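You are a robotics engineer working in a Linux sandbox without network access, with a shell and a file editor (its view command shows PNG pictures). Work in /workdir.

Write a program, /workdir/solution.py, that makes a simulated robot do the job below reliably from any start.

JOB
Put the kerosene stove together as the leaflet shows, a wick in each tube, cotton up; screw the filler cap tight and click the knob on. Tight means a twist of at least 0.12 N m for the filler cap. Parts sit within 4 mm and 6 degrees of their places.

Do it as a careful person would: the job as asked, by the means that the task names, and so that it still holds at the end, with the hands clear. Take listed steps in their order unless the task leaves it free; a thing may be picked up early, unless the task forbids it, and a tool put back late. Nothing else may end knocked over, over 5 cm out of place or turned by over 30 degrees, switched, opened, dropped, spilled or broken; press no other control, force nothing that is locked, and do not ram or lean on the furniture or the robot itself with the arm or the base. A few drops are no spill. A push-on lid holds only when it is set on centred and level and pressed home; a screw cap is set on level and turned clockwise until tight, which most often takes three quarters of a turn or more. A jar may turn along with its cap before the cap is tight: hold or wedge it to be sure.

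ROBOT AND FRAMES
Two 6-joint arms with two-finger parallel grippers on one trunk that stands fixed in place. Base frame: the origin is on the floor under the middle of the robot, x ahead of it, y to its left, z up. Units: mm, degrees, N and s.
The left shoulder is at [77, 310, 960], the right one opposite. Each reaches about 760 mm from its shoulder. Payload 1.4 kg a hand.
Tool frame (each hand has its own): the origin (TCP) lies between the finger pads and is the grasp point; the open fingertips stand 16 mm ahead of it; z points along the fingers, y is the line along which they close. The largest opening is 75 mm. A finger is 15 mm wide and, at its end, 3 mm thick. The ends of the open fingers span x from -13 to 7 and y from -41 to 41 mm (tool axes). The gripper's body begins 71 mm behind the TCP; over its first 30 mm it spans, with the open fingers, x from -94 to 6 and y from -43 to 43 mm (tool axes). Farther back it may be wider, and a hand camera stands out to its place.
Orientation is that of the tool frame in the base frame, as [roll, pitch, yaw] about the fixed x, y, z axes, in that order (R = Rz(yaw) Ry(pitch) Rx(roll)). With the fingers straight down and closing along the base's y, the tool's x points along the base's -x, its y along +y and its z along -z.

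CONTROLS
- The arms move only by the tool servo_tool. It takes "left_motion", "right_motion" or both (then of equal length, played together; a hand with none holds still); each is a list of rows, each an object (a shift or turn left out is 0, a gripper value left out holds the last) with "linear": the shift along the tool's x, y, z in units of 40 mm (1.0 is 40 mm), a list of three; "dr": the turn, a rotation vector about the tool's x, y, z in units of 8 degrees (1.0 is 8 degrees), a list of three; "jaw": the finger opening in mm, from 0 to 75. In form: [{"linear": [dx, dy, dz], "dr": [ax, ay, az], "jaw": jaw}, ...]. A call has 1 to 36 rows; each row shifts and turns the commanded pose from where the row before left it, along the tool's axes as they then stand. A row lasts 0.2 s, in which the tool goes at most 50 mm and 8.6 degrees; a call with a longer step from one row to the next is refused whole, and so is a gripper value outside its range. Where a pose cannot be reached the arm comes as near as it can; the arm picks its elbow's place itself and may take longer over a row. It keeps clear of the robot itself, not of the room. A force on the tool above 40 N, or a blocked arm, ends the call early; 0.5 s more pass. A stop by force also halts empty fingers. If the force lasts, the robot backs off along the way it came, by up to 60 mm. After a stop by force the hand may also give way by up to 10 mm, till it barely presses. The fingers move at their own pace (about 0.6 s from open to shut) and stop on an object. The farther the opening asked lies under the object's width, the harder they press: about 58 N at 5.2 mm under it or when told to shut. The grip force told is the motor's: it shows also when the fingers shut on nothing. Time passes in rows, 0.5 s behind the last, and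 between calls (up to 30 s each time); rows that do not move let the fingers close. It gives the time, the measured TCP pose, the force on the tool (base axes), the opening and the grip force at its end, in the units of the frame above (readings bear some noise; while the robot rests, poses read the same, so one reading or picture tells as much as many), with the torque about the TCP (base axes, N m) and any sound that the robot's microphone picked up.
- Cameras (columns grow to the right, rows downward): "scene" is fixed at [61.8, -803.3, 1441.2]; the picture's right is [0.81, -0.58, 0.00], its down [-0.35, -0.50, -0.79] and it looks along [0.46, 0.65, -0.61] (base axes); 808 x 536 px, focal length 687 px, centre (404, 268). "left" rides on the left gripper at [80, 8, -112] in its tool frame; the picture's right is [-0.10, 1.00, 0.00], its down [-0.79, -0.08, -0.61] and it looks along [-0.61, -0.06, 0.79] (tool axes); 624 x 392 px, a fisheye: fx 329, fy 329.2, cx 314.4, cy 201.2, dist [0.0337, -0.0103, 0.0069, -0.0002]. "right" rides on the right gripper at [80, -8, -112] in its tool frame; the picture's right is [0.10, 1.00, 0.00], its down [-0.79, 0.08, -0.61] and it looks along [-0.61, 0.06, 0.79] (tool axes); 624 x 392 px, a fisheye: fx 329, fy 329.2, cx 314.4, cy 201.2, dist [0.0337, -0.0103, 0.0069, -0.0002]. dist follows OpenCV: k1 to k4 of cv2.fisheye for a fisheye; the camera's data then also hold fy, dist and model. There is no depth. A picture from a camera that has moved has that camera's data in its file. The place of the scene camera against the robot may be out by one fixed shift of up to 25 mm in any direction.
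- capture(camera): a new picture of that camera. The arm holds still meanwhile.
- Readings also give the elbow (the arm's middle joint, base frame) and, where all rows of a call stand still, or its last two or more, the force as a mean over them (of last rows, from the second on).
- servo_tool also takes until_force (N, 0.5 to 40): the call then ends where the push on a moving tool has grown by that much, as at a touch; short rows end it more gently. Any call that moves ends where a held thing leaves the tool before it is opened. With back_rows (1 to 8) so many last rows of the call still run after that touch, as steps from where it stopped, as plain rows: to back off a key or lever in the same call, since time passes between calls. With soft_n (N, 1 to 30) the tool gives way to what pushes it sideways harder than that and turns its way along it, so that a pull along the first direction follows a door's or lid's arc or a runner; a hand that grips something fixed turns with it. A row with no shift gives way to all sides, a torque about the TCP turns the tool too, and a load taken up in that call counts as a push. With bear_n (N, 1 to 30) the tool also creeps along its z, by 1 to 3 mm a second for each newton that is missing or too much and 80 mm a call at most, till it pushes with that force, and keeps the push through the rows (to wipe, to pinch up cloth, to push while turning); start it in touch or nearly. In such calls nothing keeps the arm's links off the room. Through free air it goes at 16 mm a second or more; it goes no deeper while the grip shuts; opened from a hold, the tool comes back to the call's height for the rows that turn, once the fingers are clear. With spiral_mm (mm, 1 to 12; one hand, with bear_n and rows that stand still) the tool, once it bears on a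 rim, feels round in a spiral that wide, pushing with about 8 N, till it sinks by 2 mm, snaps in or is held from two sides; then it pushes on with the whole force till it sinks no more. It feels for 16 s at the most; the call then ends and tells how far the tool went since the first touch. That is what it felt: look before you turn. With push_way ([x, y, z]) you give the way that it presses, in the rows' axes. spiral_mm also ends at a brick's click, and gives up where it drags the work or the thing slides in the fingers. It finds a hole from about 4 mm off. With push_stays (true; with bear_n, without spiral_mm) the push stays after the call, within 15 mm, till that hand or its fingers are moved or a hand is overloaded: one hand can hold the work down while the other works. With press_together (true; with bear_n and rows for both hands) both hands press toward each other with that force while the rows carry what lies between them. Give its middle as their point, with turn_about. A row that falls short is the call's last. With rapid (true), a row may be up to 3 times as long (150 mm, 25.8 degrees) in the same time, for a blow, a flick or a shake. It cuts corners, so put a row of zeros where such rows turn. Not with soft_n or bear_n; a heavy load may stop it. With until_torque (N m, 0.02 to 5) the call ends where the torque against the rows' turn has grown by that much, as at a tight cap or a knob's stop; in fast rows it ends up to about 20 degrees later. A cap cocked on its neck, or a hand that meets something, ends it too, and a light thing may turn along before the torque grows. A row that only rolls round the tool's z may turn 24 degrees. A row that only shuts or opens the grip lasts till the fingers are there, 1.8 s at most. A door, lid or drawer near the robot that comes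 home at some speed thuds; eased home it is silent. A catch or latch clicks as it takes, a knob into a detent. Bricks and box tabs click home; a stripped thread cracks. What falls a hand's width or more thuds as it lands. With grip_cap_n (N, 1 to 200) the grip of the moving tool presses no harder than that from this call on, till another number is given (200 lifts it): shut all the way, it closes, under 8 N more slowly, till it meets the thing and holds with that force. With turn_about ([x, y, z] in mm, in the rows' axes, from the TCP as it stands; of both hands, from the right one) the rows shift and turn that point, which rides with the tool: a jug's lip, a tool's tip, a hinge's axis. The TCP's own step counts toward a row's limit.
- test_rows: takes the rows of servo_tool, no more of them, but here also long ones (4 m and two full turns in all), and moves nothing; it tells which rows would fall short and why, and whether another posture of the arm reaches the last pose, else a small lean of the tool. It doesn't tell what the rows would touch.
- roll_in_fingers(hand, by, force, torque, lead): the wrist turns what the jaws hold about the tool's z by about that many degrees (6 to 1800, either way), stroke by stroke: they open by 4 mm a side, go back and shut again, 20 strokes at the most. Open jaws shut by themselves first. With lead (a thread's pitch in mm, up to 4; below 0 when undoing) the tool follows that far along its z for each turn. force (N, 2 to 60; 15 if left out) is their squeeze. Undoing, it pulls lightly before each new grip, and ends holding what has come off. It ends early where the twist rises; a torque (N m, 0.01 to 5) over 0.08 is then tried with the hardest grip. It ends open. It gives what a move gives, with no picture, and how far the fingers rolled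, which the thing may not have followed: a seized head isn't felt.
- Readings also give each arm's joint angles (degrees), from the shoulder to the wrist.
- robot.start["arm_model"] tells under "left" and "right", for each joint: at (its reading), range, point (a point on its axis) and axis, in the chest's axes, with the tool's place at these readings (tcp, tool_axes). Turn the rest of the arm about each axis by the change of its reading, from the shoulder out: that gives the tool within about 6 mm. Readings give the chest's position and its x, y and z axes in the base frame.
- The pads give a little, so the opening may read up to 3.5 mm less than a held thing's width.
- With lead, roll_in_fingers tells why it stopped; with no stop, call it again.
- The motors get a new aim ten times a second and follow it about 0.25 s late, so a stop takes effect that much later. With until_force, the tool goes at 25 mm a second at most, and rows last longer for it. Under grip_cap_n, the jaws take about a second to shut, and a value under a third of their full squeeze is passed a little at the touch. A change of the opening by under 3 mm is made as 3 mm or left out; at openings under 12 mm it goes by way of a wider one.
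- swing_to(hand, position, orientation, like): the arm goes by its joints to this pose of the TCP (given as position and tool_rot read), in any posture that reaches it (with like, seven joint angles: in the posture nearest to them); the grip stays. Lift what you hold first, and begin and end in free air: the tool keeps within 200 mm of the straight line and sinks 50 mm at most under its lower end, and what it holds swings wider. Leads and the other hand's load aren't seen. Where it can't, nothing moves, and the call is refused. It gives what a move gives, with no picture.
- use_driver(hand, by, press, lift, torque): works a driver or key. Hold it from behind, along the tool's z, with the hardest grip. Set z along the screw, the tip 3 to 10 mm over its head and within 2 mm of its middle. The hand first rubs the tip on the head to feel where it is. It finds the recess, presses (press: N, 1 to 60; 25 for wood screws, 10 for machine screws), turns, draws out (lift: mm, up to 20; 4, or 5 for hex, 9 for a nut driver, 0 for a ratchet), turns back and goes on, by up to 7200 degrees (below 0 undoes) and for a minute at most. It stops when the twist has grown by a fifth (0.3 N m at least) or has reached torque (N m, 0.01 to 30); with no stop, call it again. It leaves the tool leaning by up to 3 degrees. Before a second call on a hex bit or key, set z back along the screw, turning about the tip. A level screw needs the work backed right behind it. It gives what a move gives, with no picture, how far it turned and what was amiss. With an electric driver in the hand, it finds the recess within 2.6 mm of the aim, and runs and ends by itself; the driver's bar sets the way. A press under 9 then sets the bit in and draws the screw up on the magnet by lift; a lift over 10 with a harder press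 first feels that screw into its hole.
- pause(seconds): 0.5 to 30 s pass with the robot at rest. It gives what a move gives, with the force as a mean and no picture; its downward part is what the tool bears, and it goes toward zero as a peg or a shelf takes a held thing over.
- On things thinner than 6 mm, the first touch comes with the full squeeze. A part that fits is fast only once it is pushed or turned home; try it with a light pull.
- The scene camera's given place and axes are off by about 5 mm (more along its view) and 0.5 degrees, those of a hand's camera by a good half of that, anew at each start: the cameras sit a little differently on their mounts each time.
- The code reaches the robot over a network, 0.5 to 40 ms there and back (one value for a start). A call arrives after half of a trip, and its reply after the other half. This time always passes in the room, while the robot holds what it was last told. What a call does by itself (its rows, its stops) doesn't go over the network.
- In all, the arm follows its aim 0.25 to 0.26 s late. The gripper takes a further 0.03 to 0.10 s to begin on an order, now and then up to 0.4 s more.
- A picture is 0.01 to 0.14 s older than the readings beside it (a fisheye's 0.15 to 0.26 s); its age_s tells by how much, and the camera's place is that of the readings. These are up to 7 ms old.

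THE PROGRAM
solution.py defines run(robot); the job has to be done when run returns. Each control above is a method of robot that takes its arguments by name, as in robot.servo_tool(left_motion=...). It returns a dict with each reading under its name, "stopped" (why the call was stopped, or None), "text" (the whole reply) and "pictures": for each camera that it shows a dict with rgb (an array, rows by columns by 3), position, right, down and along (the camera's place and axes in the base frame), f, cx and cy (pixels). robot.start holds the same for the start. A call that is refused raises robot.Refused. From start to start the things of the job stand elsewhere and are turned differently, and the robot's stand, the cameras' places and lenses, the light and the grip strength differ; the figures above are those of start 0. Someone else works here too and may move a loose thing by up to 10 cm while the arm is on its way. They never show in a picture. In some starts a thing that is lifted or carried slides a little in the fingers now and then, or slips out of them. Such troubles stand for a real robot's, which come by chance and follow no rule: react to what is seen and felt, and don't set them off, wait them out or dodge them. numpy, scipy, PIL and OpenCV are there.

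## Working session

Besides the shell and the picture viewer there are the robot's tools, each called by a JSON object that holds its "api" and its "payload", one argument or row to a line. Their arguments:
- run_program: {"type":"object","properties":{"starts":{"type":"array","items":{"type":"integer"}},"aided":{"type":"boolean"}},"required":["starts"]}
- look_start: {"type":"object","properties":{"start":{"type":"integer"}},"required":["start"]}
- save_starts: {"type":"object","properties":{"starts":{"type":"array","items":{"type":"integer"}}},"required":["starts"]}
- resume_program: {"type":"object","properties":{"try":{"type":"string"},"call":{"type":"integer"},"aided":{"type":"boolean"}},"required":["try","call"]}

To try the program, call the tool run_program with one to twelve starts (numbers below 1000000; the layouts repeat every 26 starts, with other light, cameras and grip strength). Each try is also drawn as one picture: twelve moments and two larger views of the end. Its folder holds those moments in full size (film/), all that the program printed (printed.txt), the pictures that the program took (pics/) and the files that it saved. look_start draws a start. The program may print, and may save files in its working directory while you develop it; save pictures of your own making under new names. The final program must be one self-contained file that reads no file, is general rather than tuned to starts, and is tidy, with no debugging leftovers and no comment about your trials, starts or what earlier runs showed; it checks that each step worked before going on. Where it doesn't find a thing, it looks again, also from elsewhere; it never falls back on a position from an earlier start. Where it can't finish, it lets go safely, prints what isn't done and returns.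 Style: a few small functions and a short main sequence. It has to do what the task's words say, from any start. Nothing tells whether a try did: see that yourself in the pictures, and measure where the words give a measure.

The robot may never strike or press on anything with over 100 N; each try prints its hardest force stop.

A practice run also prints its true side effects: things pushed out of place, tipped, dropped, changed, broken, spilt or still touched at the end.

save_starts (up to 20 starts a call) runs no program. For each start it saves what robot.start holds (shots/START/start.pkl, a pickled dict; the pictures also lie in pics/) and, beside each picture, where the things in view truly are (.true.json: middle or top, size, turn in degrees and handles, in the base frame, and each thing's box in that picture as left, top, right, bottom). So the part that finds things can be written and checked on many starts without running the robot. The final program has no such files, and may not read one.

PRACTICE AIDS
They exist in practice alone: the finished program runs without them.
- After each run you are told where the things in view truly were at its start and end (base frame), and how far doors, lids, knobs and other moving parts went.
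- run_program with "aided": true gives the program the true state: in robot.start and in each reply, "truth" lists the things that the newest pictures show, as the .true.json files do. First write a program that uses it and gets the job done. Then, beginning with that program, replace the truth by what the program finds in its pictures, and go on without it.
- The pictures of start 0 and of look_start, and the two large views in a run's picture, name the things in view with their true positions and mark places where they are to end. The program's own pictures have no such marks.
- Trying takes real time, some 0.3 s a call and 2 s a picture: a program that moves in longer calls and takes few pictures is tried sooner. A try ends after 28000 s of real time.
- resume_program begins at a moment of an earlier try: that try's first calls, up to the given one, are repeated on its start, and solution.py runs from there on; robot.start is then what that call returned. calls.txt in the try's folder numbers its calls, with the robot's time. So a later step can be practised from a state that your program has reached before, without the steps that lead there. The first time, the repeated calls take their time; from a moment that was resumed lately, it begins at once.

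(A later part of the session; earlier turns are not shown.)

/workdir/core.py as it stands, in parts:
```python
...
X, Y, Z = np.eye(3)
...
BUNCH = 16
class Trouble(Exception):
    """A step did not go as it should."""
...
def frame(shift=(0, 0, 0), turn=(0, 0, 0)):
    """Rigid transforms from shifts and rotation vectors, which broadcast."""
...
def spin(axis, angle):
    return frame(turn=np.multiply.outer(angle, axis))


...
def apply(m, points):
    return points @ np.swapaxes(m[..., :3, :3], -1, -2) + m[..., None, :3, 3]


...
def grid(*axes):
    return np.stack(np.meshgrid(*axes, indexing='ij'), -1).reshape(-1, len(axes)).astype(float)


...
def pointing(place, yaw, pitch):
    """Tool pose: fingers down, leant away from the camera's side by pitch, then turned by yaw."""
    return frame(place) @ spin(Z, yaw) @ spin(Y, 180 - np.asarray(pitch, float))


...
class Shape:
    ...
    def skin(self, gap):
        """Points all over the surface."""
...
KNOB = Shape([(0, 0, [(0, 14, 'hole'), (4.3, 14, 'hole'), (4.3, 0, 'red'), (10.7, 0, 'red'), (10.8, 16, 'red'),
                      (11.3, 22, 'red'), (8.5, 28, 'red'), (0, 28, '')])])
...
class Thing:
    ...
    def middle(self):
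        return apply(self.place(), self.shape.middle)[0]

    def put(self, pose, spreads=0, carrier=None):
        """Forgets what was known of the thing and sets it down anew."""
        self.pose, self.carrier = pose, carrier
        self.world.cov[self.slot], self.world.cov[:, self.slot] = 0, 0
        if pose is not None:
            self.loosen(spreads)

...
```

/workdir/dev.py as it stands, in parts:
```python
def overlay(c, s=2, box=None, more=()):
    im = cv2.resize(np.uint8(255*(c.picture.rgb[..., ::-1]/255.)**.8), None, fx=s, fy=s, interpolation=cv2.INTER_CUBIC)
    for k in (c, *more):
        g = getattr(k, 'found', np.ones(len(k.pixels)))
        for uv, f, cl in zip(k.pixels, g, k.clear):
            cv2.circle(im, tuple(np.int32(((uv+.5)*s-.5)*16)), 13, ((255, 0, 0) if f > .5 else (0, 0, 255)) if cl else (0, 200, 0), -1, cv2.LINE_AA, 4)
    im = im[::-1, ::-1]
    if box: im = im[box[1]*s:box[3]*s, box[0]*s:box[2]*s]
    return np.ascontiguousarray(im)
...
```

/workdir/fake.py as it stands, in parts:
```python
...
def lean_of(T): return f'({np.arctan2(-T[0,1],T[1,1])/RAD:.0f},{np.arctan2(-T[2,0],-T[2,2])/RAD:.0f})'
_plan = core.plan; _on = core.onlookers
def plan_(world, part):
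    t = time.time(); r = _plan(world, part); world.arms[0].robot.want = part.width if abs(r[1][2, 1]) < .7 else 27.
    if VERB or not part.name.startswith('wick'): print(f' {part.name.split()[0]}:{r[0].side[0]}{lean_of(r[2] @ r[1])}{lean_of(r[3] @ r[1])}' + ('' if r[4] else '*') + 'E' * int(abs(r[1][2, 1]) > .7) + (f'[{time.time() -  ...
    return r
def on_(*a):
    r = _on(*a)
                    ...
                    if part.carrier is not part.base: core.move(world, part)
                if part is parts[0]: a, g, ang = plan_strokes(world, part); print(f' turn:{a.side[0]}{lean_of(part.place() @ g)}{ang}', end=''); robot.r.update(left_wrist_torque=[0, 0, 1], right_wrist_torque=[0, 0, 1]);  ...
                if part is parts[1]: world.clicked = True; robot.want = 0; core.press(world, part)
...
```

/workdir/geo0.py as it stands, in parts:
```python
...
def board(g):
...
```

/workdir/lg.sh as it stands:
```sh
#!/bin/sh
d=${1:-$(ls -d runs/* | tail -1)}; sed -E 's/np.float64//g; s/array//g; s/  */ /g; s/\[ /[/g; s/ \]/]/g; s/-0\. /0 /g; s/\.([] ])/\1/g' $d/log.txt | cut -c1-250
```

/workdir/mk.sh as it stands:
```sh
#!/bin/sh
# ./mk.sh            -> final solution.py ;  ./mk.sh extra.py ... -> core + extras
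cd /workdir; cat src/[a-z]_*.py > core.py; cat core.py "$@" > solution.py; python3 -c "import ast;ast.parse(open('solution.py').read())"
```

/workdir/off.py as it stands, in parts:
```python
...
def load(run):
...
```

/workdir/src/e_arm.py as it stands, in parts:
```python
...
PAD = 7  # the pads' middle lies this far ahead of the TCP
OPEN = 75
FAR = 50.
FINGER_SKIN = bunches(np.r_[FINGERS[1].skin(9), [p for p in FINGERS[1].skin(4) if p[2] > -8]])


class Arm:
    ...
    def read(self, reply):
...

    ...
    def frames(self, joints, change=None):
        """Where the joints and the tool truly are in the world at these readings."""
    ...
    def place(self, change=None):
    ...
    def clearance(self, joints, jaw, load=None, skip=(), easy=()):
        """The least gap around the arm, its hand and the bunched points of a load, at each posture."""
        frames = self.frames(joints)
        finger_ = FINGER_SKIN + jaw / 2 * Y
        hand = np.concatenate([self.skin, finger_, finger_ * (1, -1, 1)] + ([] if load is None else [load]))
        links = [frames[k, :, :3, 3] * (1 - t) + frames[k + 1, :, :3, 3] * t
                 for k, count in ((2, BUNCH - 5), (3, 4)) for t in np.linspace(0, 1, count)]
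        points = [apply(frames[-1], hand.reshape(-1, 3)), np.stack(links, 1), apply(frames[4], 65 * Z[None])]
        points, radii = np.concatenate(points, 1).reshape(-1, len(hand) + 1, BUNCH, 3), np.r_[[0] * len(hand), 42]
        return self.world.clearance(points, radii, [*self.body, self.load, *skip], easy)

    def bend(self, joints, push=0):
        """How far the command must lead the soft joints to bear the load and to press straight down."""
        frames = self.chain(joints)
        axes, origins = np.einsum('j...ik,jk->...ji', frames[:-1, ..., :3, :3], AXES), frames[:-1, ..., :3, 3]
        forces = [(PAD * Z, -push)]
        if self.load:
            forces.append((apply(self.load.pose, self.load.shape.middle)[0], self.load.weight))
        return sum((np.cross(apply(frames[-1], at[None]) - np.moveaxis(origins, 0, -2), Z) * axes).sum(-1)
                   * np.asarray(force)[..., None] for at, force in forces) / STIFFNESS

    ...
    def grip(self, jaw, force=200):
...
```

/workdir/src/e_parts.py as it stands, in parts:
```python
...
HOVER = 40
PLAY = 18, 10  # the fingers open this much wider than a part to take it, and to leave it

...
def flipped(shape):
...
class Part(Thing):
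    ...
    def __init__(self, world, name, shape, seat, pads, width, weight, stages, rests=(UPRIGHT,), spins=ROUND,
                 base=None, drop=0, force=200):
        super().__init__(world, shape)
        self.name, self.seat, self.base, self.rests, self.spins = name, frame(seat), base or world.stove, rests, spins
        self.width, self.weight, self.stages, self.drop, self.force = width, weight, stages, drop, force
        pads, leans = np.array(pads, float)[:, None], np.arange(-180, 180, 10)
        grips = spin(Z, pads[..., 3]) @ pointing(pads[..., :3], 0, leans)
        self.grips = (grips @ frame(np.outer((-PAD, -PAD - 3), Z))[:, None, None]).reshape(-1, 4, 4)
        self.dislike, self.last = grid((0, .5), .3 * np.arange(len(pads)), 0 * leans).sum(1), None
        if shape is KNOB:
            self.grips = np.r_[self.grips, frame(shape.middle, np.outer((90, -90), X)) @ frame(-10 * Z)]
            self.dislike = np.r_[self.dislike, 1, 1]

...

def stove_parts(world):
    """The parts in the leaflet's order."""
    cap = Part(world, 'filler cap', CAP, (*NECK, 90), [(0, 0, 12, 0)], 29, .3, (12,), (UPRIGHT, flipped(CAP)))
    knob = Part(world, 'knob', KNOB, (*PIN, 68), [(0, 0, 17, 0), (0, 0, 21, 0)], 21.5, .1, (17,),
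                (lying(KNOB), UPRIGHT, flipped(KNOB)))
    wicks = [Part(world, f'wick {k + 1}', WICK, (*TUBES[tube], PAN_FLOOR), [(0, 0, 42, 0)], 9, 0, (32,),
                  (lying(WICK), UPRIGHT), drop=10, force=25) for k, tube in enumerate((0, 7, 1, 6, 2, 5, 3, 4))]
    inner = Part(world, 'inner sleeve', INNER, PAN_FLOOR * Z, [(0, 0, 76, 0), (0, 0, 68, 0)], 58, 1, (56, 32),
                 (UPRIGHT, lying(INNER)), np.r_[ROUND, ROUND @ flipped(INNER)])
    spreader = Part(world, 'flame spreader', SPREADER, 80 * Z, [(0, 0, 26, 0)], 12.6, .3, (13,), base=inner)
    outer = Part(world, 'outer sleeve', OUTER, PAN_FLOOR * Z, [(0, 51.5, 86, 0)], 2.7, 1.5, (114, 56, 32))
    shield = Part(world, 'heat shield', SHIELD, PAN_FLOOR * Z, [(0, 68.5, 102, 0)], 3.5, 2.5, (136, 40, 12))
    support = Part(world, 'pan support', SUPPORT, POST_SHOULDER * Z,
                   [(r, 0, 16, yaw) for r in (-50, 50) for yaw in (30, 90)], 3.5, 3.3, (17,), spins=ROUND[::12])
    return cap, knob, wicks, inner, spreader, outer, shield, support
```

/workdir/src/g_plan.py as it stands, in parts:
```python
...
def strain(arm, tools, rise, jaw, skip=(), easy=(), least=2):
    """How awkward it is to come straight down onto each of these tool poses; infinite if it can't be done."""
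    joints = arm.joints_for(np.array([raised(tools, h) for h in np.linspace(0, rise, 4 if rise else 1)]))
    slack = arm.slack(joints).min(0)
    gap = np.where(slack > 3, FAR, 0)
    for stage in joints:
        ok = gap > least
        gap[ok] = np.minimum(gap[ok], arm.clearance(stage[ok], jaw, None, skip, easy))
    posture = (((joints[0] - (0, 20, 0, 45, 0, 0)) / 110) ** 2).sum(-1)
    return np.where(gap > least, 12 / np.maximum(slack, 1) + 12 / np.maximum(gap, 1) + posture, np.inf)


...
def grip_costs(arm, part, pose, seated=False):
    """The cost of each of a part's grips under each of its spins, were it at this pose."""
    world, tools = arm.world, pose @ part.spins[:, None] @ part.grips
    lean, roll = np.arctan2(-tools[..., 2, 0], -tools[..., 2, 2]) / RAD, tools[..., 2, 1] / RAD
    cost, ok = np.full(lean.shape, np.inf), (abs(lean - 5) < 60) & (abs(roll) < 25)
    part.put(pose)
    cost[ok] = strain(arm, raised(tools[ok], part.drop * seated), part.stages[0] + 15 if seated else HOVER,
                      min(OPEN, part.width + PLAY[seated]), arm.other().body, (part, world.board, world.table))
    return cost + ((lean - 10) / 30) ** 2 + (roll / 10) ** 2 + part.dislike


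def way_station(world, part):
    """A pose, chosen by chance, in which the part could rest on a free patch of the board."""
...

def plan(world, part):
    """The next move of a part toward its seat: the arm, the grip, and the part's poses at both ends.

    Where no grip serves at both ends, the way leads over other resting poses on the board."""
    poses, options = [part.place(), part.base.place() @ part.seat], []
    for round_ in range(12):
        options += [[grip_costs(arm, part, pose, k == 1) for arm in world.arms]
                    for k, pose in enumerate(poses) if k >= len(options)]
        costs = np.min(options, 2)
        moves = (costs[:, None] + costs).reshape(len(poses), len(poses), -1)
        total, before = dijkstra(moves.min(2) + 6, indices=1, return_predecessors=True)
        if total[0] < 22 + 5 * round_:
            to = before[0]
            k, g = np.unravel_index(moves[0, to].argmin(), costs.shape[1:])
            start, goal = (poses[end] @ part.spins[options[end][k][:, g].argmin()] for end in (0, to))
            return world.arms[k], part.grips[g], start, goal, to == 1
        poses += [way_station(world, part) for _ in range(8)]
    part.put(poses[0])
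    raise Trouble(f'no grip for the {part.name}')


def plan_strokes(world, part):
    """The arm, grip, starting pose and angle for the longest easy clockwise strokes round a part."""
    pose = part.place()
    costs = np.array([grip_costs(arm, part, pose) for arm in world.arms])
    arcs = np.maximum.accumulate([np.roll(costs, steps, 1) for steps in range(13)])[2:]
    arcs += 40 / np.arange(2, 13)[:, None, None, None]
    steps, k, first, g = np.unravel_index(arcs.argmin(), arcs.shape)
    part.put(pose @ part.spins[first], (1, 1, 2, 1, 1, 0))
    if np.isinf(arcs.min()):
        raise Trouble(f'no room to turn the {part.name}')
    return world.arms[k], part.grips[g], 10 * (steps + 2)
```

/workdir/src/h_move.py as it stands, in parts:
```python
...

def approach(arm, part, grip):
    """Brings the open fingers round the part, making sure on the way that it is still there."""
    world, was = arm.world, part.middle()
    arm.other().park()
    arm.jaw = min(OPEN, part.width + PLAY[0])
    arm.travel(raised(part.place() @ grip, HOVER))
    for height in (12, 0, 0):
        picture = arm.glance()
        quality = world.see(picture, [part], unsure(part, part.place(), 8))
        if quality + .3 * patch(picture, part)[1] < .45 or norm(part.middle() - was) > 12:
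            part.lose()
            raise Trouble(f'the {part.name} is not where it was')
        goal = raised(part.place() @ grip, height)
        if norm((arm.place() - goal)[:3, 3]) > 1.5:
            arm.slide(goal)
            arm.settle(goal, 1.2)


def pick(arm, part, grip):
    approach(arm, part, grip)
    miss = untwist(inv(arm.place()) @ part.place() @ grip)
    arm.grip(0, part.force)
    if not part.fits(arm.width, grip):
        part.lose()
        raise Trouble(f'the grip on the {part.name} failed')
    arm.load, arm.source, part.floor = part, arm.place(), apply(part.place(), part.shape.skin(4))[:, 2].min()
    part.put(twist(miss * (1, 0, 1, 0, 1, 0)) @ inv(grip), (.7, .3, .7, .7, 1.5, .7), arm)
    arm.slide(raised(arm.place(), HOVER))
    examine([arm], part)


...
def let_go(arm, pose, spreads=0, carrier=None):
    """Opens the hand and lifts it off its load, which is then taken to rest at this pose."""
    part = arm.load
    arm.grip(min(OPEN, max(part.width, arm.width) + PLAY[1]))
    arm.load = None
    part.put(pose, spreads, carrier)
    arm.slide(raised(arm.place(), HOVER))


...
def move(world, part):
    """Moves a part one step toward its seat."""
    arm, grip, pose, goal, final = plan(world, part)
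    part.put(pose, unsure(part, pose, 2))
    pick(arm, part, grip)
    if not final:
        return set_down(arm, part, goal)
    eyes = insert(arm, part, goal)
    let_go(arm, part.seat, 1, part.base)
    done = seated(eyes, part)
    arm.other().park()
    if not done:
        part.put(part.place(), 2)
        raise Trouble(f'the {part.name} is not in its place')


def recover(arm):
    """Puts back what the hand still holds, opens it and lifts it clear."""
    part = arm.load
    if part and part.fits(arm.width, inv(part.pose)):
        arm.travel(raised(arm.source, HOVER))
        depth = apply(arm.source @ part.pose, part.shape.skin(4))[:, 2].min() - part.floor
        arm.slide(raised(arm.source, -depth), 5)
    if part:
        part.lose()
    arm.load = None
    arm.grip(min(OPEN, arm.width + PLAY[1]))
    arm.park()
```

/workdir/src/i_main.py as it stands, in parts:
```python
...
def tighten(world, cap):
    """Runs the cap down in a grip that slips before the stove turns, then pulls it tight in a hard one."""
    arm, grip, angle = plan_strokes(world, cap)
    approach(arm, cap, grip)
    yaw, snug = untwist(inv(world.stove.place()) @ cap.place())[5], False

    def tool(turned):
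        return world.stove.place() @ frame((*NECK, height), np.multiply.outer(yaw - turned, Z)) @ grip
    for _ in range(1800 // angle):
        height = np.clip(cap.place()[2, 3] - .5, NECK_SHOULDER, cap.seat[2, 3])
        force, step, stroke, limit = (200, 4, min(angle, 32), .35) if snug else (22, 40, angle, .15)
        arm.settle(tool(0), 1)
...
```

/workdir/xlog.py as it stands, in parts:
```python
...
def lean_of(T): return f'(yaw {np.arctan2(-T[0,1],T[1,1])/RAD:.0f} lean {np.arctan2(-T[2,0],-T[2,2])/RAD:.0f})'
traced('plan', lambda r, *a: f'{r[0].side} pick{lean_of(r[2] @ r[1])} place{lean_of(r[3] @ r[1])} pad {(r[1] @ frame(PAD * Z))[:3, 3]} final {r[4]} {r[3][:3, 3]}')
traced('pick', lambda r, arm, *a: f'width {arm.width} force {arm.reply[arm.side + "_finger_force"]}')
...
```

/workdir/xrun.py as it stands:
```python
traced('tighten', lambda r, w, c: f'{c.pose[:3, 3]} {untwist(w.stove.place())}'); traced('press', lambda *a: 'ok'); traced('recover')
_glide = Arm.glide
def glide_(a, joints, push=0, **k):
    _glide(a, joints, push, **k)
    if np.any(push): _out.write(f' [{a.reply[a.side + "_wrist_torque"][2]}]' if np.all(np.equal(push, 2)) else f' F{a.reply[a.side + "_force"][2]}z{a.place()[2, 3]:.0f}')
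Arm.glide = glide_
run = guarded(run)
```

```bash
cd /workdir && export OMP_NUM_THREADS=1 && python3 - <<'E'
import re
def sub(f, *pairs):
    s = open(f).read()
    for a, b in zip(pairs[::2], pairs[1::2]):
        assert a in s, (f, a)
        s = s.replace(a, b)
    open(f, 'w').write(s)
open('ed.py', 'w').write('''def sub(f, *pairs):
    s = open(f).read()
    for a, b in zip(pairs[::2], pairs[1::2]):
        assert a in s, (f, a)
        s = s.replace(a, b)
    open(f, 'w').write(s)
def between(f, a, b, new):
    s = open(f).read(); i = s.index(a); j = s.index(b, i) if b else len(s)
    open(f, 'w').write(s[:i] + new + s[j:])
''')
from ed import *
between('src/e_arm.py', '        frames = self.frames(joints)\n        finger_', '    def bend(', '''        frames = self.frames(joints)
        links = [frames[k, :, :3, 3] * (1 - t) + frames[k + 1, :, :3, 3] * t
                 for k, count in ((2, BUNCH - 5), (3, 4)) for t in np.linspace(0, 1, count)]
        points = [np.stack(links, 1), apply(frames[4], 65 * Z[None]), apply(frames[-1], self.skin.reshape(-1, 3))]
        points += [apply(frames[-1] @ frame(np.multiply.outer(jaw / 2, side * Y)), FINGER_SKIN * (1, side, 1))
                   for side in (1, -1)]
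        points += [] if load is None else [apply(frames[-1], load.reshape(-1, 3))]
        points = np.concatenate(points, 1).reshape(len(joints), -1, BUNCH, 3)
        radii = np.r_[42, [1] * len(self.skin), [0] * (points.shape[1] - len(self.skin) - 1)]
        return self.world.clearance(points, radii, [*self.body, self.load, *skip], easy)

''')
sub('src/e_arm.py', "if p[2] > -8]])\n", "if p[2] > -8]]).reshape(-1, 3)\n")
between('src/e_parts.py', '        self.width, self.weight', 'def stove_parts', '''        self.weight, self.stages, self.drop, self.force, self.last = weight, stages, drop, force, None
        pads, leans = np.array(pads, float)[:, None], np.arange(-180, 180, 10)
        grips = spin(Z, pads[..., 3]) @ pointing(pads[..., :3], 0, leans)
        self.grips = (grips @ frame(np.outer((-PAD, -PAD - 3), Z))[:, None, None]).reshape(-1, 4, 4)
        self.dislike = grid((0, .5), .3 * np.arange(len(pads)), 0 * leans).sum(1)
        self.widths = np.full(len(self.grips), float(width))

    def allow_end_grips(self):
        ends = frame(self.shape.middle, np.outer((90, -90), X)) @ frame((-PAD - 3) * Z)
        self.grips, self.dislike = np.r_[self.grips, ends], np.r_[self.dislike, 1, 1]
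        self.widths = np.r_[self.widths, [2 * self.shape.middle[2]] * 2]

    def choose(self, k):
        """Settles on a grip."""
        self.grip, self.width = self.grips[k], self.widths[k]

    def lose(self):
        self.last = self.middle()
        self.put(None)

    def fits(self, opening):
        return max(self.width / 2, self.width - 3.5) < opening < self.width + 4


''')
sub('src/e_parts.py', "[(0, 0, 17, 0), (0, 0, 21, 0)]", "[(0, 0, z, 0) for z in (17, 21, 12)]", "flipped(KNOB)))\n", "flipped(KNOB)))\n    knob.allow_end_grips()\n",
    "PLAY = 18, 10  # the fingers open this much wider than a part to take it, and to leave it", "PLAY = 10  # the fingers open this much wider than a part to leave it",
    "self.force, self.last = weight, stages, drop, force, None", "self.force = weight, stages, drop, force\n        self.play, self.last = 16, None")
sub('src/g_plan.py', "arm.clearance(stage[ok], jaw, None, skip, easy))", "arm.clearance(stage[ok], np.broadcast_to(jaw, ok.shape)[ok], None, skip, easy))",
    "        ok = gap > least\n        gap[ok] = np.min", "        ok = gap > least\n        if ok.any():\n            gap[ok] = np.min",
    "    part.put(pose)\n    cost[ok]", "    jaw = np.broadcast_to(np.minimum(OPEN, part.widths + (PLAY if seated else part.play)), ok.shape)\n    part.put(pose)\n    cost[ok]",
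    "min(OPEN, part.width + PLAY[seated]), arm", "jaw[ok], arm")
between('src/g_plan.py', 'def plan(world', 'def plan_strokes', '''def plan(world, part):
    """The next move of a part toward its seat: the arm, the part's poses at both ends, and whether it is the last.

    Where no grip serves at both ends, the way leads over other resting poses on the board."""
    start = part.place()
    for part.play in (16, 8):
        poses, options = [start, part.base.place() @ part.seat], []
        for patience in range(22, 60, 6):
            options += [[grip_costs(arm, part, pose, k == 1) for arm in world.arms]
                        for k, pose in enumerate(poses) if k >= len(options)]
            costs = np.min(options, 2)
            moves = (costs[:, None] + costs).reshape(len(poses), len(poses), -1)
            total, before = dijkstra(moves.min(2) + 6, indices=1, return_predecessors=True)
            if total[0] < patience:
                to = before[0]
                k, g = np.unravel_index(moves[0, to].argmin(), costs.shape[1:])
                part.choose(g)
                return world.arms[k], *(poses[i] @ part.spins[options[i][k][:, g].argmin()] for i in (0, to)), to == 1
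            poses += [way_station(world, part) for _ in range(8 * np.isfinite(costs[0]).any())]
    part.put(start, 1)
    raise Trouble(f'no grip for the {part.name}')


''')
sub('src/g_plan.py', "The arm, grip, starting pose and angle for the longest easy clockwise strokes round a part.", "The arm and the angle for the longest easy clockwise strokes round a part.",
    "    return world.arms[k], part.grips[g], 10", "    part.choose(g)\n    return world.arms[k], 10")
sub('src/h_move.py', "def approach(arm, part, grip)", "def approach(arm, part)", "part.width + PLAY[0]", "part.width + part.play", "part.place() @ grip", "part.place() @ part.grip",
    "def pick(arm, part, grip):\n    approach(arm, part, grip)", "def pick(arm, part):\n    approach(arm, part)", "fits(arm.width, grip)", "fits(arm.width)", "inv(grip)", "inv(part.grip)",
    "fits(arm.width, inv(part.pose))", "fits(arm.width)", "max(part.width, arm.width) + PLAY[1]", "part.width + PLAY", "PLAY[1]", "PLAY", "arm, grip, pose, goal, final", "arm, pose, goal, final", "pick(arm, part, grip)", "pick(arm, part)")
sub('src/i_main.py', "arm, grip, angle =", "arm, angle =", "approach(arm, cap, grip)", "approach(arm, cap)", "Z)) @ grip", "Z)) @ cap.grip", "PLAY[1]", "PLAY")
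sub('fake.py', "r = _plan(world, part); world.arms[0].robot.want = part.width if abs(r[1][2, 1]) < .7 else 27.", "r0 = _plan(world, part); r = (r0[0], part.grip, *r0[1:]); world.arms[0].robot.want = part.width", "''), end='')\n    return r\n", "'') + '~' * (part.play < 10), end='')\n    return r0\n",
   "a, g, ang = plan_strokes(world, part);", "a, ang = plan_strokes(world, part); g = part.grip;")
sub('xlog.py', "lambda r, *a: f'{r[0].side} pick{lean_of(r[2] @ r[1])} place{lean_of(r[3] @ r[1])} pad {(r[1] @ frame(PAD * Z))[:3, 3]} final {r[4]} {r[3][:3, 3]}'", "lambda r, w, p: f'{r[0].side} pick{lean_of(r[1] @ p.grip)} place{lean_of(r[2] @ p.grip)} pad {(p.grip @ frame(PAD * Z))[:3, 3]} w {p.width}+{p.play} final {r[3]} {r[2][:3, 3]}'")
E
./mk.sh; (P=knob STOP=1 timeout 570 python3 t22.py 22 15 8 12 24 3 1 > /tmp/a.txt 2>&1 & FLIP=1 P=knob STOP=1 timeout 570 python3 t22.py 22 15 8 12 9 14 > /tmp/b.txt 2>&1; wait); sed 's/knob://g; s/ [0-9]* calls//' /tmp/a.txt /tmp/b.txt | cut -c1-200
```

```text
22: r(33,61)(-50,60)*[23s] r(-50,-30)(60,60) | 26s
15: r(-59,-1)(-88,-0)*[13s] r(-88,40)(130,-50)[3s] | 17s
8: l(-139,0)(-31,30)*E[23s] r(59,10)(107,10)*[24s] l(-73,40)(-160,-50) | 50s
12: l(22,-0)(-161,-0)*E[44s]~ r(109,-30)(90,60) | 47s
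24: r(136,50)(-121,-40)*[17s] r(59,-30)(80,60) | 19s
3: r(70,60)(130,-30)*[27s] r(-50,-30)(70,60) | 29s
1: r(-6,0)(140,0)*[16s] r(140,-30)(80,60) | 19s
22: r(33,59)(120,-30)!blind | 2s
15: r(-59,-9)(-135,-10)*[12s] r(-135,-30)(-30,60) | 14s
8: l(-139,-0)(-45,30)*E[23s] r(45,10)(97,10)*[8s] r(-83,-40)(90,50) | 33s
12: l(-68,19)(-71,20)*[41s]~ r(109,-30)(90,60) | 44s
9: r(5,1)(92,0)*[16s] r(-88,50)(-80,-40) | 19s
14: r(-73,0)(67,10)*E[26s] r(-23,40)(130,-50) | 28s
```

```bash
cd /workdir && ./mk.sh dev.py xlog.py xrun.py && python3 -c "import solution" && ls runs | tail -3; python3 t7.py 2>/dev/null | head -30 | cut -c1-200
```

```text
020_start2
021_start2
022_start0
stove wick {'name': 'stove wick', 'centre': [425.0, 205.0, 778.0], 'size': [10.0, 10.0, 52.0], 'yaw': -90.0, 'tilt': 0, 'foot_top_z': [752.0, 804.0], 'box': [244, 201, 253, 223]}
inner burner sleeve {'name': 'inner burner sleeve', 'centre': [598.0, -541.0, 796.0], 'size': [60.0, 60.0, 88.0], 'yaw': 82.0, 'tilt': 0, 'foot_top_z': [752.0, 840.0], 'box': [624, 391, 693, 481]}
outer burner sleeve {'name': 'outer burner sleeve', 'centre': [393.0, -440.0, 800.0], 'size': [105.0, 105.0, 96.0], 'yaw': -47.0, 'tilt': 0, 'foot_top_z': [752.0, 848.0], 'box': [419, 396, 517, 526]}
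heat shield {'name': 'heat shield', 'centre': [697.0, -401.0, 808.0], 'size': [139.0, 139.0, 112.0], 'yaw': 84.0, 'tilt': 0, 'foot_top_z': [752.0, 864.0], 'box': [564, 266, 686, 396]}
flame spreader {'name': 'flame spreader', 'centre': [393.0, -289.0, 766.0], 'size': [66.0, 66.0, 28.0], 'yaw': -89.0, 'tilt': 0, 'foot_top_z': [752.0, 780.0], 'box': [365, 382, 416, 421]}
pan support {'name': 'pan support', 'centre': [590.0, 125.0, 765.0], 'size': [206.0, 203.0, 26.0], 'yaw': -90.0, 'tilt': 0, 'foot_top_z': [752.0, 778.0], 'box': [295, 180, 408, 250]}
filler cap {'name': 'filler cap', 'centre': [377.0, -50.0, 761.0], 'size': [30.0, 30.0, 18.0], 'yaw': -49.0, 'tilt': 0, 'foot_top_z': [752.0, 770.0], 'box': [282, 298, 304, 319]}
lever knob {'name': 'lever knob', 'centre': [408.0, -106.0, 763.0], 'size': [23.0, 23.0, 29.0], 'yaw': 103.0, 'tilt': 89, 'foot_top_z': [751.0, 775.0], 'box': [318, 309, 340, 328]}
cream work board {'name': 'cream work board', 'centre': [540.0, -130.0, 753.0], 'size': [840.0, 340.0, 26.0], 'yaw': -90.0, 'tilt': 0, 'foot_top_z': [740.0, 766.0], 'box': [214, 164, 711, 536]}
0 B:540,-130,753 kn:408,-106,763/t89 cap:377,-50,761 in:598,-541,796 sp:393,-289,766 out:393,-440,800 sh:697,-401,808 pan:590,125,765
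1 B:- kn:272,163,763/t90 cap:297,50,761 in:470,-387,796 sp:273,-78,766 out:302,-267,800 sh:519,-216,808 pan:470,357,765
2 B:490,-30,753 kn:363,-43,763/t89 cap:327,177,761 in:422,-442,796 sp:355,-199,766 out:405,-315,800 sh:648,-264,808 pan:530,242,765
3 B:490,-30,753 kn:293,-221,754/t180 cap:331,-34,761 in:539,-438,796 sp:440,-197,766 out:397,-347,800 sh:672,-257,807/t10 pan:567,278,765
4 B:- kn:286,-297,763/t87 cap:288,-133,761 in:557,-532,796 sp:386,-594,766 out:343,-435,800 sh:593,-382,808 pan:503,73,765
5 B:490,-80,753 kn:418,91,763/t89 cap:331,-228,761 in:653,-245,796 sp:479,-263,766 out:340,-362,800 sh:624,-414,808 pan:537,259,765
6 B:- kn:245,-47,763/t89 cap:229,76,761 in:498,-418,796 sp:243,-178,766 out:356,-341,800 sh:506,-230,808 pan:457,293,765
7 B:490,-30,753 kn:390,-389,763/t89 cap:304,181,749 in:333,-208,796 sp:420,-195,766 out:547,-424,800 sh:565,-250,808 pan:522,309,765
8 B:- kn:323,2,763/t87 cap:280,113,761 in:385,-442,796 sp:274,-177,766 out:335,-311,800 sh:593,-283,808 pan:507,285,765
9 B:- kn:302,64,751/t89 cap:325,-105,761 in:557,-616,770/t90 sp:420,-295,766 out:397,-483,800 sh:573,-367,808 pan:553,164,765
10 B:- kn:395,-266,763/t89 cap:384,-185,761 in:531,-429,796 sp:470,-295,766 out:410,-426,800 sh:702,-394,808 pan:590,125,765
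11 B:- kn:360,-313,763/t89 cap:247,-114,761 in:430,-449,796 sp:246,-249,766 out:246,-403,800 sh:529,-294,808 pan:446,277,765
12 B:- kn:237,-102,763/t89 cap:205,114,755/t31 in:322,-363,796 sp:224,32,766 out:250,-223,800 sh:435,-203,808 pan:422,369,765
13 B:- kn:397,-449,763/t90 cap:259,-7,755/t34 in:523,-437,796 sp:301,-195,766 out:355,-315,800 sh:548,-258,808 pan:509,241,765
14 B:- kn:242,-204,763/t89 cap:205,-349,749 in:354,-477,796 sp:320,-245,766 out:340,-358,800 sh:506,-406,808 pan:471,163,765
15 B:- kn:246,-322,751/t89 cap:399,33,761 in:428,-540,796 sp:302,-225,766 out:377,-365,800 sh:515,-350,808 pan:541,196,765
16 B:440,-30,753 kn:320,-16,763/t89 cap:257,118,755/t30 in:485,-446,796 sp:370,-195,766 out:323,-320,800 sh:621,-280,807/t10 pan:492,250,765
17 B:490,20,753 kn:323,-91,763/t89 cap:302,123,749 in:548,-351,796 sp:420,-145,766 out:365,-283,800 sh:656,-196,808 pan:523,293,765
18 B:540,-80,753 kn:431,-155,763/t89 cap:354,-311,749 in:504,-490,796 sp:470,-245,766 out:391,-401,800 sh:672,-406,808 pan:609,202,765
19 B:- kn:231,-49,763/t89 cap:410,-293,761 in:470,-450,796 sp:291,-471,766 out:259,-317,800 sh:544,-304,808 pan:430,229,765
20 B:490,-30,753 kn:337,-119,763/t89 cap:329,-48,761 in:565,-409,796 sp:334,-198,766 out:349,-342,800 sh:516,-248,808 pan:570,222,765
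```

{"api": "run_program", "payload": {
  "starts": [2],
  "aided": true
}}

```text
start 2: the program ran to its end; ended at 1217 s after 465 calls; force stops 0; side effects: none; picture: runs/023_start2/film.png
truly, at the start (base frame, mm): stove wick middle [375.0, 305.0, 778.0], turned -90.0 degrees; stove wick middle [375.0, 267.0, 778.0], turned -90.0 degrees; stove wick middle [375.0, 229.0, 778.0], turned -90.0 degrees; stove wick middle [375.0, 191.0, 778.0], turned -90.0 degrees; stove wick middle [375.0, 153.0, 778.0], turned -90.0 degrees; stove wick middle [375.0, 115.0, 778.0], turned -90.0 degrees; stove wick middle [375.0, 77.0, 778.0], turned -90.0 degrees; stove wick middle [375.0, 39.0, 778.0], turned -90.0 degrees; inner burner sleeve middle [422.0, -442.0, 796.0], turned 32.0 degrees; outer burner sleeve middle [405.0, -315.0, 800.0], turned -90.0 degrees; heat shield middle [648.0, -264.0, 808.0], turned -26.0 degrees; flame spreader middle [355.0, -199.0, 766.0], turned 56.0 degrees; pan support middle [530.0, 242.0, 765.0], turned -167.0 degrees; filler cap middle [327.0, 177.0, 761.0], turned 69.0 degrees; lever knob middle [363.0, -43.0, 763.0], turned 88.0 degrees; cream work board middle [490.0, -30.0, 753.0], turned -90.0 degrees
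truly, at the end (base frame, mm): stove wick middle [375.0, 305.0, 778.0], turned -90.0 degrees; stove wick middle [375.0, 267.0, 778.0], turned -90.0 degrees; stove wick middle [375.0, 229.0, 778.0], turned -90.0 degrees; stove wick middle [375.0, 191.0, 778.0], turned -90.0 degrees; stove wick middle [375.0, 153.0, 778.0], turned -90.0 degrees; stove wick middle [375.0, 115.0, 778.0], turned -90.0 degrees; stove wick middle [375.0, 77.0, 778.0], turned -90.0 degrees; stove wick middle [572.0, -15.0, 853.0], turned -131.0 degrees; inner burner sleeve middle [422.0, -442.0, 796.0], turned 32.0 degrees; outer burner sleeve middle [405.0, -315.0, 800.0], turned -90.0 degrees; heat shield middle [648.0, -264.0, 808.0], turned -27.0 degrees; flame spreader middle [355.0, -199.0, 766.0], turned 56.0 degrees; pan support middle [530.0, 242.0, 765.0], turned -167.0 degrees; filler cap middle [446.0, 0.0, 845.0], turned 47.0 degrees; lever knob middle [426.0, -85.0, 832.0], turned -101.0 degrees
the wick 1 is not in its place; trying again
the wick 1 is not where it was; trying again
not found: wick 1; trying again
not found: wick 1; trying again
no grip for the wick 1; trying again
no grip for the wick 1; trying again
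gave up on the wick 1. Not done: wick 1, wick 2, wick 3, wick 4, wick 5, wick 6, wick 7, wick 8, inner sleeve, flame spreader, outer sleeve, heat shield, pan support
```

```bash
cd /workdir && ./lg.sh | cut -c1-190 | head -150
```

```text
S [535 -30 752] 8
> find_stove c0
 p1 c2 r finger 0.49 d [0 0 0 0 0 0] at [-170.1 -165.4 361] 
 p2 c4 l finger 0.58 d [0 0 0 0 0 0] at [-134.5 259.5 360] 
< find_stove 9.7s [535.8 -13.9 754.7]
> find c7
 p6 identify pan support 0.95 [-4 272.3 12.3] true[-1 -0.3 0.7] t0/0
 p6 identify filler cap 1.05 [-208 206.9 9] true[0 0.1 0] t0/0
 p6 identify knob 1.04 [-171.6 -9.8 11.2] true[-0.4 -3.2 -0.2] t89/90
 p6 identify outer sleeve 0.56 [-129.4 -287.5 48.1] true[-0.6 2.5 -0.1] t0/0
 p6 identify flame spreader 0.78 [-179.7 -169.4 14] true[-0.3 0.4 0] t0/0
 p7 identify heat shield 0.53 [60.4 -189.3 56] true[52.6 -44.7 -0] t0/0
 p7 identify filler cap 0.57 [-169.1 -14.4 9] true[-38.9 221.4 -0] t0/0
 p7 identify outer sleeve 0.59 [-131.8 -286.5 48.2] true[1.8 1.5 -0.2] t0/0
 p7 identify flame spreader 0.53 [-180.6 -166.8 14] true[0.6 -2.2 -0] t0/0
 p8 identify heat shield 1.04 [125.9 -236.8 52.1] true[-12.9 2.8 3.9] t0/0
 p8 identify pan support 1.02 [-3.7 272.8 12.3] true[-1.3 -0.8 0.7] t0/0
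 p8 identify filler cap 0.54 [-173.3 -10.8 9] true[-34.7 217.8 0] t0/0
 p8 identify outer sleeve 0.78 [-129.9 -286.4 47.9] true[-0.1 1.4 0.1] t0/0
 p8 identify inner sleeve 0.92 [-112.2 -413.5 43.6] true[-0.8 1.5 0.4] t0/0
 p8 identify flame spreader 0.99 [-179 -169.6 14] true[-1 0.6 0] t0/0
 p9 identify heat shield 1.01 [114.1 -234.4 57.8] true[-1.1 0.4 -1.8] t0/1
 p9 identify outer sleeve 0.71 [-129.4 -284.7 48.8] true[-0.6 -0.3 -0.8] t0/0
 p9 identify inner sleeve 0.78 [-111.9 -413 44.2] true[-1.1 1 -0.2] t0/0
 p10 identify heat shield 0.93 [114.6 -235.4 55.8] true[-1.6 1.4 0.2] t0/0
 p11 identify pan support 0.93 [-4.2 272.4 12.8] true[-0.8 -0.4 0.2] t0/0
 p12 identify filler cap 1.07 [-207.8 207 9] true[-0.2 0 -0] t0/0
 p13 identify knob 1.09 [-171.5 -12.4 11.2] true[-0.5 -0.6 -0.2] t89/90
 p14 identify outer sleeve 0.76 [-130.1 -286.1 48.2] true[0.1 1.1 -0.2] t0/0
 p15 identify inner sleeve 0.82 [-111.9 -412.9 43.8] true[-1.1 0.9 0.2] t0/0
 p16 identify flame spreader 1.01 [-179.1 -169.5 13.9] true[-0.9 0.5 0.1] t0/0
< find 89.4s ok
> plan c34 filler cap
< plan 0.6s left pick(yaw -20 lean 20) place(yaw -40 lean 20) pad [-1 0 14.8] w 29.0+16 final True [-89 28.9 90]
> pick c34 filler cap left
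 p17 c37 l filler cap 0.72 0.71 d [0.8 0 0.1 0 0 0] at [-207.1 206.8 9.1] true[-0.9 0.2 -0.1] t0/0
 p18 c39 l filler cap 0.67 0.68 d [-0.1 0.1 0.1 0 0 0] at [-207.1 206.9 9.3] true[-0.9 0.1 -0.3] t0/0
 p19 c42 l filler cap 0.72 0.70 d [-0.1 0 0.2 0 0 0] at [-207.2 207 9.4] true[-0.8 0 -0.4] t0/0
 p20 c45 l filler cap 0.77 0.79 d [1.1 0 -0.3 0 -1.9 -0] at [-207.5 205.7 48.6] true[-1.5 0.3 0.4] t0/2
< pick 13.8s width 29.0 force 50.9
> insert c45 filler cap left
 p21 c48 l filler cap 0.77 0.78 d [0 -0.1 0 -0.3 0.2 -0] at [-92.9 27.7 122.6] true[0.4 0.3 -0.6] t2/1
 p22 c49 r filler cap 0.69 0.69 d [0 0 0 0 0 -0] at [-93 27.6 122.5] true[0.5 0.1 -0.5] t2/1
 p23 c52 l filler cap 0.80 0.79 d [0 0 0 -0.1 0.1 0] at [-89.9 29.1 111.1] true[0.1 0.5 -1.1] t1/0
 p24 c53 r filler cap 0.63 0.65 d [-0.1 0 0.1 0 0 0] at [-90 29.1 111.2] true[0.3 0.4 -1.2] t1/0
 p25 c55 l filler cap 0.73 0.76 d [0.3 0 0.1 -0.1 -0.6 -0] at [-89.8 28.4 99.8] true[0.7 -0.1 -0.8] t0/1
 p26 c56 r filler cap 0.66 0.68 d [0 0 0.1 0 0 0] at [-89.8 28.5 99.9] true[0.9 0 -0.9] t0/1
< insert 24.1s eyes 2 at [-0.3 -0.8 0.9 -0.1 -0.6 -0.1]
> seated c58 filler cap
 p27 c59 l filler cap 0.66 0.73 d [-0.6 0.2 2.4 -5 -5 0] at [-90.8 29.5 101.3] true[1.9 -1 -2.3] t0/7
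 p28 c60 r filler cap 0.59 0.73 d [1 -0.1 -1.4 4.3 1.9 -0.2] at [-89.1 28.7 100.2] true[0.5 -0.2 -1.2] t0/3
< seated 2.5s True [0.5 0 1.2 -0.7 -3.1 -0.1]
> tighten c61 filler cap
 p29 c64 r filler cap 0.70 0.72 d [-0.4 0.7 -0.4 0.9 -0.7 -0] at [-89.6 28.1 99.8] true[0.5 0.2 -0.8] t0/2
 p30 c67 r filler cap 0.73 0.70 d [0 0.1 0.1 0.5 -0.4 -0] at [-89.7 28 99.9] true[0.2 0.4 -0.9] t0/2
 p31 c69 r filler cap 0.75 0.76 d [0 0 0 0.2 -0.3 -0] at [-89.7 28 99.8] true[0.2 0.3 -0.8] t0/1
 [0.07] [0.03] [0.06] p32 c80 r filler cap 0.87 d [0 0.1 -0.9 0.3 0.1 0] at [-89.7 27.9 99] true[0.2 0.3 -1] t0/1
 [0.04] [0.02] [0.04] p33 c89 r filler cap 0.87 d [-0.1 0 -0.6 0.1 0.1 0] at [-89.7 27.9 98.4] true[0.2 0.3 -0.4] t0/1
 [0.05] [0.08] [0.05] p34 c97 r filler cap 0.87 d [0 0 -0.6 0.1 0.1 0] at [-89.6 28 97.8] true[0.3 0.3 -0.8] t0/1
 [0.07] [0.05] [0.07] p35 c105 r filler cap 0.78 d [0 0 -0.8 0 0.1 0] at [-89.5 28 97] true[0.4 0.3 -1] t0/1
 [0.1] [0.09] [0.04] p36 c112 r filler cap 0.82 d [0.1 0 -0.7 0 0 0] at [-89.5 28.1 96.4] true[0.5 1.2 -0.4] t0/1
 [0.07] [0.09] [0.05] p37 c120 r filler cap 0.81 d [0 0 -0.6 0.1 0.1 0] at [-89.4 28.2 95.8] true[0.6 1.2 -0.8] t0/1
 [0.05] [0.04] [0.01] p38 c128 r filler cap 0.87 d [0 -0.1 -0.6 0 0 -0] at [-89.2 28.1 95.3] true[0.6 1.2 -1.3] t0/1
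 [0.05] [0.06] [0.03] p39 c135 r filler cap 0.86 d [-0.1 -0.1 -0.8 0 0 0] at [-89 28.1 94.5] true[0.5 1.3 -0.5] t0/1
 [0.1] [0.03] [0.1] p40 c142 r filler cap 0.79 d [0 -0.1 -0.7 0.1 0 0] at [-88.8 28.1 93.8] true[0.5 1.3 -0.8] t0/1
 [0.18] p41 c149 r filler cap 0.79 d [0.2 0.2 -0.1 0.1 -0.3 -0] at [-89.1 28.4 93.7] true[0.6 1.2 -0.7] t0/0
 [0.63] p42 c154 r filler cap 0.78 d [0.1 -0.2 0 0.1 -0.1 -0] at [-88.9 28.3 93.7] true[0.3 1.1 -0.7] t0/0
< tighten 222.8s [-89.2 28.9 84.7] [0 -1.4 0 0 0 -0.5]
> plan c155 knob
< plan 1.2s right pick(yaw 89 lean 40) place(yaw -81 lean -50) pad [2.3 0 18.9] w 21.5+16 final True [-109.5 -55.9 68]
> pick c155 knob right
 p43 c157 r knob 0.71 0.73 d [-0.5 -3.5 -0.8 -0.2 0 -0] at [-168 -11.6 10.8] true[1 -0.4 0.2] t87/90
 p44 c160 r knob 0.61 0.66 d [0.3 -0.1 -0.1 -0.1 0 -0] at [-167.9 -11.6 11.1] true[0.9 -0.4 -0.1] t87/90
 p45 c162 r knob 0.53 0.59 d [0.5 -0.4 -0.9 -1.4 0 -0] at [-167.9 -10.8 11.5] true[0.9 -1.2 -0.5] t87/90
 p46 c165 r knob 0.68 0.71 d [-0.5 0.1 -0.3 -0.3 2.7 -0] at [-169.3 -11.6 52] true[0.3 -1.4 -1] t87/87
< pick 12.9s width 21.9 force 50.7
> insert c165 knob right
 p47 c169 r knob 0.54 0.67 d [-1.9 0 3.3 -0.1 6.1 0] at [-105.9 -57.4 114.8] true[0.2 -0.1 -0.8] t1/6
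 p48 c170 l knob 0.70 0.75 d [1.3 0 -0.6 -0.2 -3.9 -0] at [-105.7 -57.7 114.3] true[0.2 0.2 -0.3] t1/2
 p49 c174 r knob 0.68 0.69 d [-1.1 0.1 0 0 3 -0] at [-109.7 -53.9 99.5] true[0.2 0.6 0.5] t2/3
 p50 c175 l knob 0.70 0.73 d [0 0 -0.2 -0.1 -0.1 -0] at [-109.7 -53.8 99.5] true[0.1 0.9 0.5] t2/3
 p51 c176 r knob 0.69 0.70 d [-0.1 0 0 0.1 0.3 0] at [-109.7 -53.7 99.5] true[0.1 0.6 0.5] t2/3
 p52 c177 l knob 0.72 0.74 d [0 0 -0.1 -0.1 -0.1 -0] at [-109.7 -53.7 99.5] true[0.1 0.9 0.5] t2/3
 p53 c178 r knob 0.68 0.68 d [0 0 0 0 0.1 -0] at [-109.7 -53.7 99.5] true[0.1 0.7 0.5] t2/3
 p54 c179 l knob 0.73 0.74 d [0 0 -0.1 0 -0.1 -0] at [-109.7 -53.7 99.5] true[0.1 0.9 0.5] t2/3
 p55 c180 r knob 0.69 0.69 d [0 0 0 0 0.1 0] at [-109.7 -53.7 99.5] true[0.1 0.7 0.5] t2/3
 p56 c181 l knob 0.63 0.72 d [-0.3 0 -1 -0.1 -2.4 -0] at [-109.8 -52.8 98.7] true[-0.4 0.9 1.3] t2/1
 p57 c183 r knob 0.70 0.73 d [0.2 0 -0.1 -0.2 1.9 -0] at [-108.4 -53.9 81.2] true[-0.5 0.5 0.8] t2/2
 p58 c184 l knob 0.56 0.67 d [1.6 -0.1 0.2 -0.3 -5.3 -0.1] at [-108.4 -54 81.3] true[-0.8 1.1 0.7] t2/3
< insert 36.4s eyes 2 at [-0.9 1.3 -0.7 -0.2 -3.3 -0.5]
> seated c186 knob
 p59 c187 r knob 0.69 0.73 d [0.2 0 -0.3 0.7 -0.3 -0] at [-108.7 -55.1 81.7] true[-0.2 0.7 -0.7] t0/1
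 p60 c188 l knob 0.72 0.74 d [-0.1 0.1 -1.5 -0.4 0.2 0] at [-109 -54.3 80.3] true[-0.2 0.5 0.7] t0/0
< seated 2.7s True [0.2 0.1 -1.7 0.4 -0.1 0]
> press c189 knob
 F4.8z114 F7.9z113 F11.3z113 F15.4z112 NOTE call 201 None ['heard: snap']
 F17.8z111 F1.0z113> seated c204 knob
 p63 c205 r knob 0.72 0.76 d [0.2 -0.1 -0.2 -0.3 -0.6 0] at [-108.8 -55 80] true[-0.2 0.5 -0] t0/1
< seated 1.3s True [0.3 0 -2 0.1 -0.7 -0]
< press 24.0s ok
> plan c205 wick 1
< plan 0.7s right pick(yaw 70 lean 40) place(yaw 30 lean 40) pad [0 0 42] w 9.0+16 final True [37.3 15.3 75.5]
> pick c205 wick 1 right
 p64 c207 r wick 1 0.66 0.23 d [0 0.1 0.2 0 0 -0] at [-160 69.1 26] true[0 -0.1 -0] t0/0
 p65 c210 r wick 1 0.61 0.29 d [-0.2 -0.1 0.1 0 0 -0] at [-160 68.8 26.1] true[0 0.2 -0.1] t0/0
 p66 c212 r wick 1 0.54 0.26 d [-0.6 0 0.4 0 0 0] at [-160.3 68.2 26.5] true[0.3 0.8 -0.5] t0/0
 p67 c215 r wick 1 0.47 0.47 d [2.3 0.2 0.8 0.2 -2.1 -0] at [-159.7 68.2 63.6] true[-0.3 0.8 0.4] t0/2
< pick 11.7s width 9.0 force 25.5
> insert c215 wick 1 right
 p68 c218 r wick 1 0.32 0.27 d [0 0 0 0 0 -0] at [35.9 18.3 148.3] true[0 0.3 0.7] t2/0
 p69 c224 r wick 1 0.22 0.20 d [0 0 0 0 0 -0] at [39.8 14.5 136.8] true[0.2 0.2 1.2] t2/0
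 p70 c229 r wick 1 0.33 0.30 d [0 0 0 0 0 0] at [36 14.8 130.5] true[-0.1 -0.1 0.5] t2/0
 p71 c232 r wick 1 0.32 0.30 d [0 0 0 0 0 0] at [37 16.5 133.9] true[0 0.2 1.1] t2/0
 p72 c237 r wick 1 0.34 0.34 d [0 0 0 0 0 0] at [36.4 14.4 132.3] true[-0.4 0.4 0.7] t3/0
 p73 c239 r wick 1 0.19 0.20 d [0 0 0 0 0 0] at [38.9 15.4 111.8] true[-0.9 0.3 1.2] t2/0
< insert 48.6s eyes 1 at [1.7 -0.7 10.4 -0.1 -0.3 -0.4]
> seated c241 wick 1
 p74 c242 r wick 1 0.27 0.16 d [0 0 0 0 0 0] at [38.5 15.4 101.4] true[0 -0.3 -0.4] t0/0
< seated 1.4s False [0 0 0 0 0 0]
PRINT the wick 1 is not in its place; trying again
> recover c242 left
> recover c243 right
> plan c245 wick 1
< plan 0.2s right pick(yaw 30 lean 40) place(yaw 30 lean 40) pad [0 0 42] w 9.0+16 final True [38.5 15.4 75.5]
> pick c245 wick 1 right
 p75 c247 r wick 1 0.33 0.36 d [0 0 0 0 0 -0] at [38.5 15.4 101.4] true[-0.2 -0.2 -0.4] t0/0
 p76 c249 r wick 1 0.36 0.26 d [-2.5 -2.8 -0.2 0 0 0] at [37.7 11.7 101.2] true[0.6 3.5 -0.2] t0/0
 p77 c251 r wick 1 0.43 0.44 d [0.1 -0.1 -0.1 0 0 -0] at [38 11.5 101.1] true[0.4 3.4 -0.1] t0/0
PRINT the wick 1 is not where it was; trying again
> recover c251 left
> recover c252 right
> find c254
 p78 identify wick 1 0.70 [-253.2 -391.5 13.9] true[290.2 406.5 87.1] t0/0
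 p81 identify wick 1 0.49 [-275.9 -288.5 13.9] true[115.9 395.5 12.1] t0/0
 p82 identify wick 1 0.59 [-252.7 -186.3 -7] true[92.7 293.3 33] t0/90
 p83 identify wick 1 0.77 [-259.6 -453.6 13.9] true[99.6 560.6 12.1] t0/0
 p86 identify wick 1 0.46 [-253.3 -554.6 -7] true[93.3 661.6 33] t0/90
 p87 identify wick 1 0.62 [-281.7 -507.1 -7] true[318.7 522.1 108] t0/90
 p89 identify wick 1 0.52 [-253.2 -44.1 -7] true[93.2 151.1 33] t0/90
 p90 identify wick 1 0.50 [-252.8 480.5 -7] true[92.8 -145.5 33] t0/90
 p93 identify wick 1 0.52 [-164.5 110.8 25.9] true[4.5 -3.8 0.1] t0/0
 p94 identify wick 1 0.68 [-255.1 -12.6 13.9] true[95.1 119.6 12.1] t0/0
 p95 identify wick 1 0.74 [-254.1 -338.7 13.9] true[94.1 445.7 12.1] t0/0
 p96 identify wick 1 0.82 [-256.5 -436.7 13.9] true[96.5 543.7 12.1] t0/0
 p99 identify wick 1 0.49 [111.3 -313.7 4.9] true[-271.3 420.7 21.1] t0/90
 p100 identify wick 1 0.57 [-253.9 -537.7 -7] true[290.9 552.7 108] t0/90
 p101 identify wick 1 0.62 [-280 348.9 13.9] true[120 -13.9 12.1] t0/0
 p102 identify wick 1 0.59 [-163.6 329.6 26] true[3.6 5.4 0] t0/0
 p103 identify wick 1 0.89 [-253.9 98.7 13.9] true[93.9 8.3 12.1] t0/0
PRINT not found: wick 1; trying again
```

```bash
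cd /workdir && cat zo.py; python3 zo.py 023_start2 "wick 1" 64 66 67 68 70 73 74 75 2>&1 | tail -3
```

```text
"""zo.py run name n1 n2 ... : zoomed raw pictures round a part with the model outline (from log.pkl)"""
from core import *
import sys, pickle
from tools import sheet
run, name = sys.argv[1:3]; L = {d['n']: d for d in pickle.load(open(f'runs/{run}/log.pkl', 'rb'))}; out = []
SH = dict(knob=KNOB, filler=CAP, wick=WICK, inner=INNER, outer=OUTER, heat=SHIELD, flame=SPREADER, pan=SUPPORT, stove=STOVE)[name.split()[0]]
for n in map(int, sys.argv[3:]):
    d = dict(L[n]); d['rgb'] = cv2.imdecode(d['rgb'], 1); p = Picture(d, None); P = inv(d['cam']) @ [v for k, v in d['things'].items() if k.startswith(name)][0]
    c = p.project(apply(P, SH.middle))[0]; r = max(25, 1.35 * SH.radius / norm(apply(P, SH.middle)) * 329); s = 200 / r
    M = np.array([[-s, 0, 200 + s * c[0]], [0, -s, 200 + s * c[1]]]); im = cv2.warpAffine(np.ascontiguousarray(d['rgb'][..., ::-1]), M, (400, 400), flags=cv2.INTER_CUBIC)
    for uv in p.project(apply(P, SH.outline(inv(P)[:3, 3], SH.radius / 10)[0])): cv2.circle(im, tuple(np.int32((M @ [*uv, 1]) * 16)), 14, (255, 255, 0), -1, cv2.LINE_AA, 4)
    out.append(im)
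sheet(out, 4, 'v/a.png', labels=sys.argv[3:])
```

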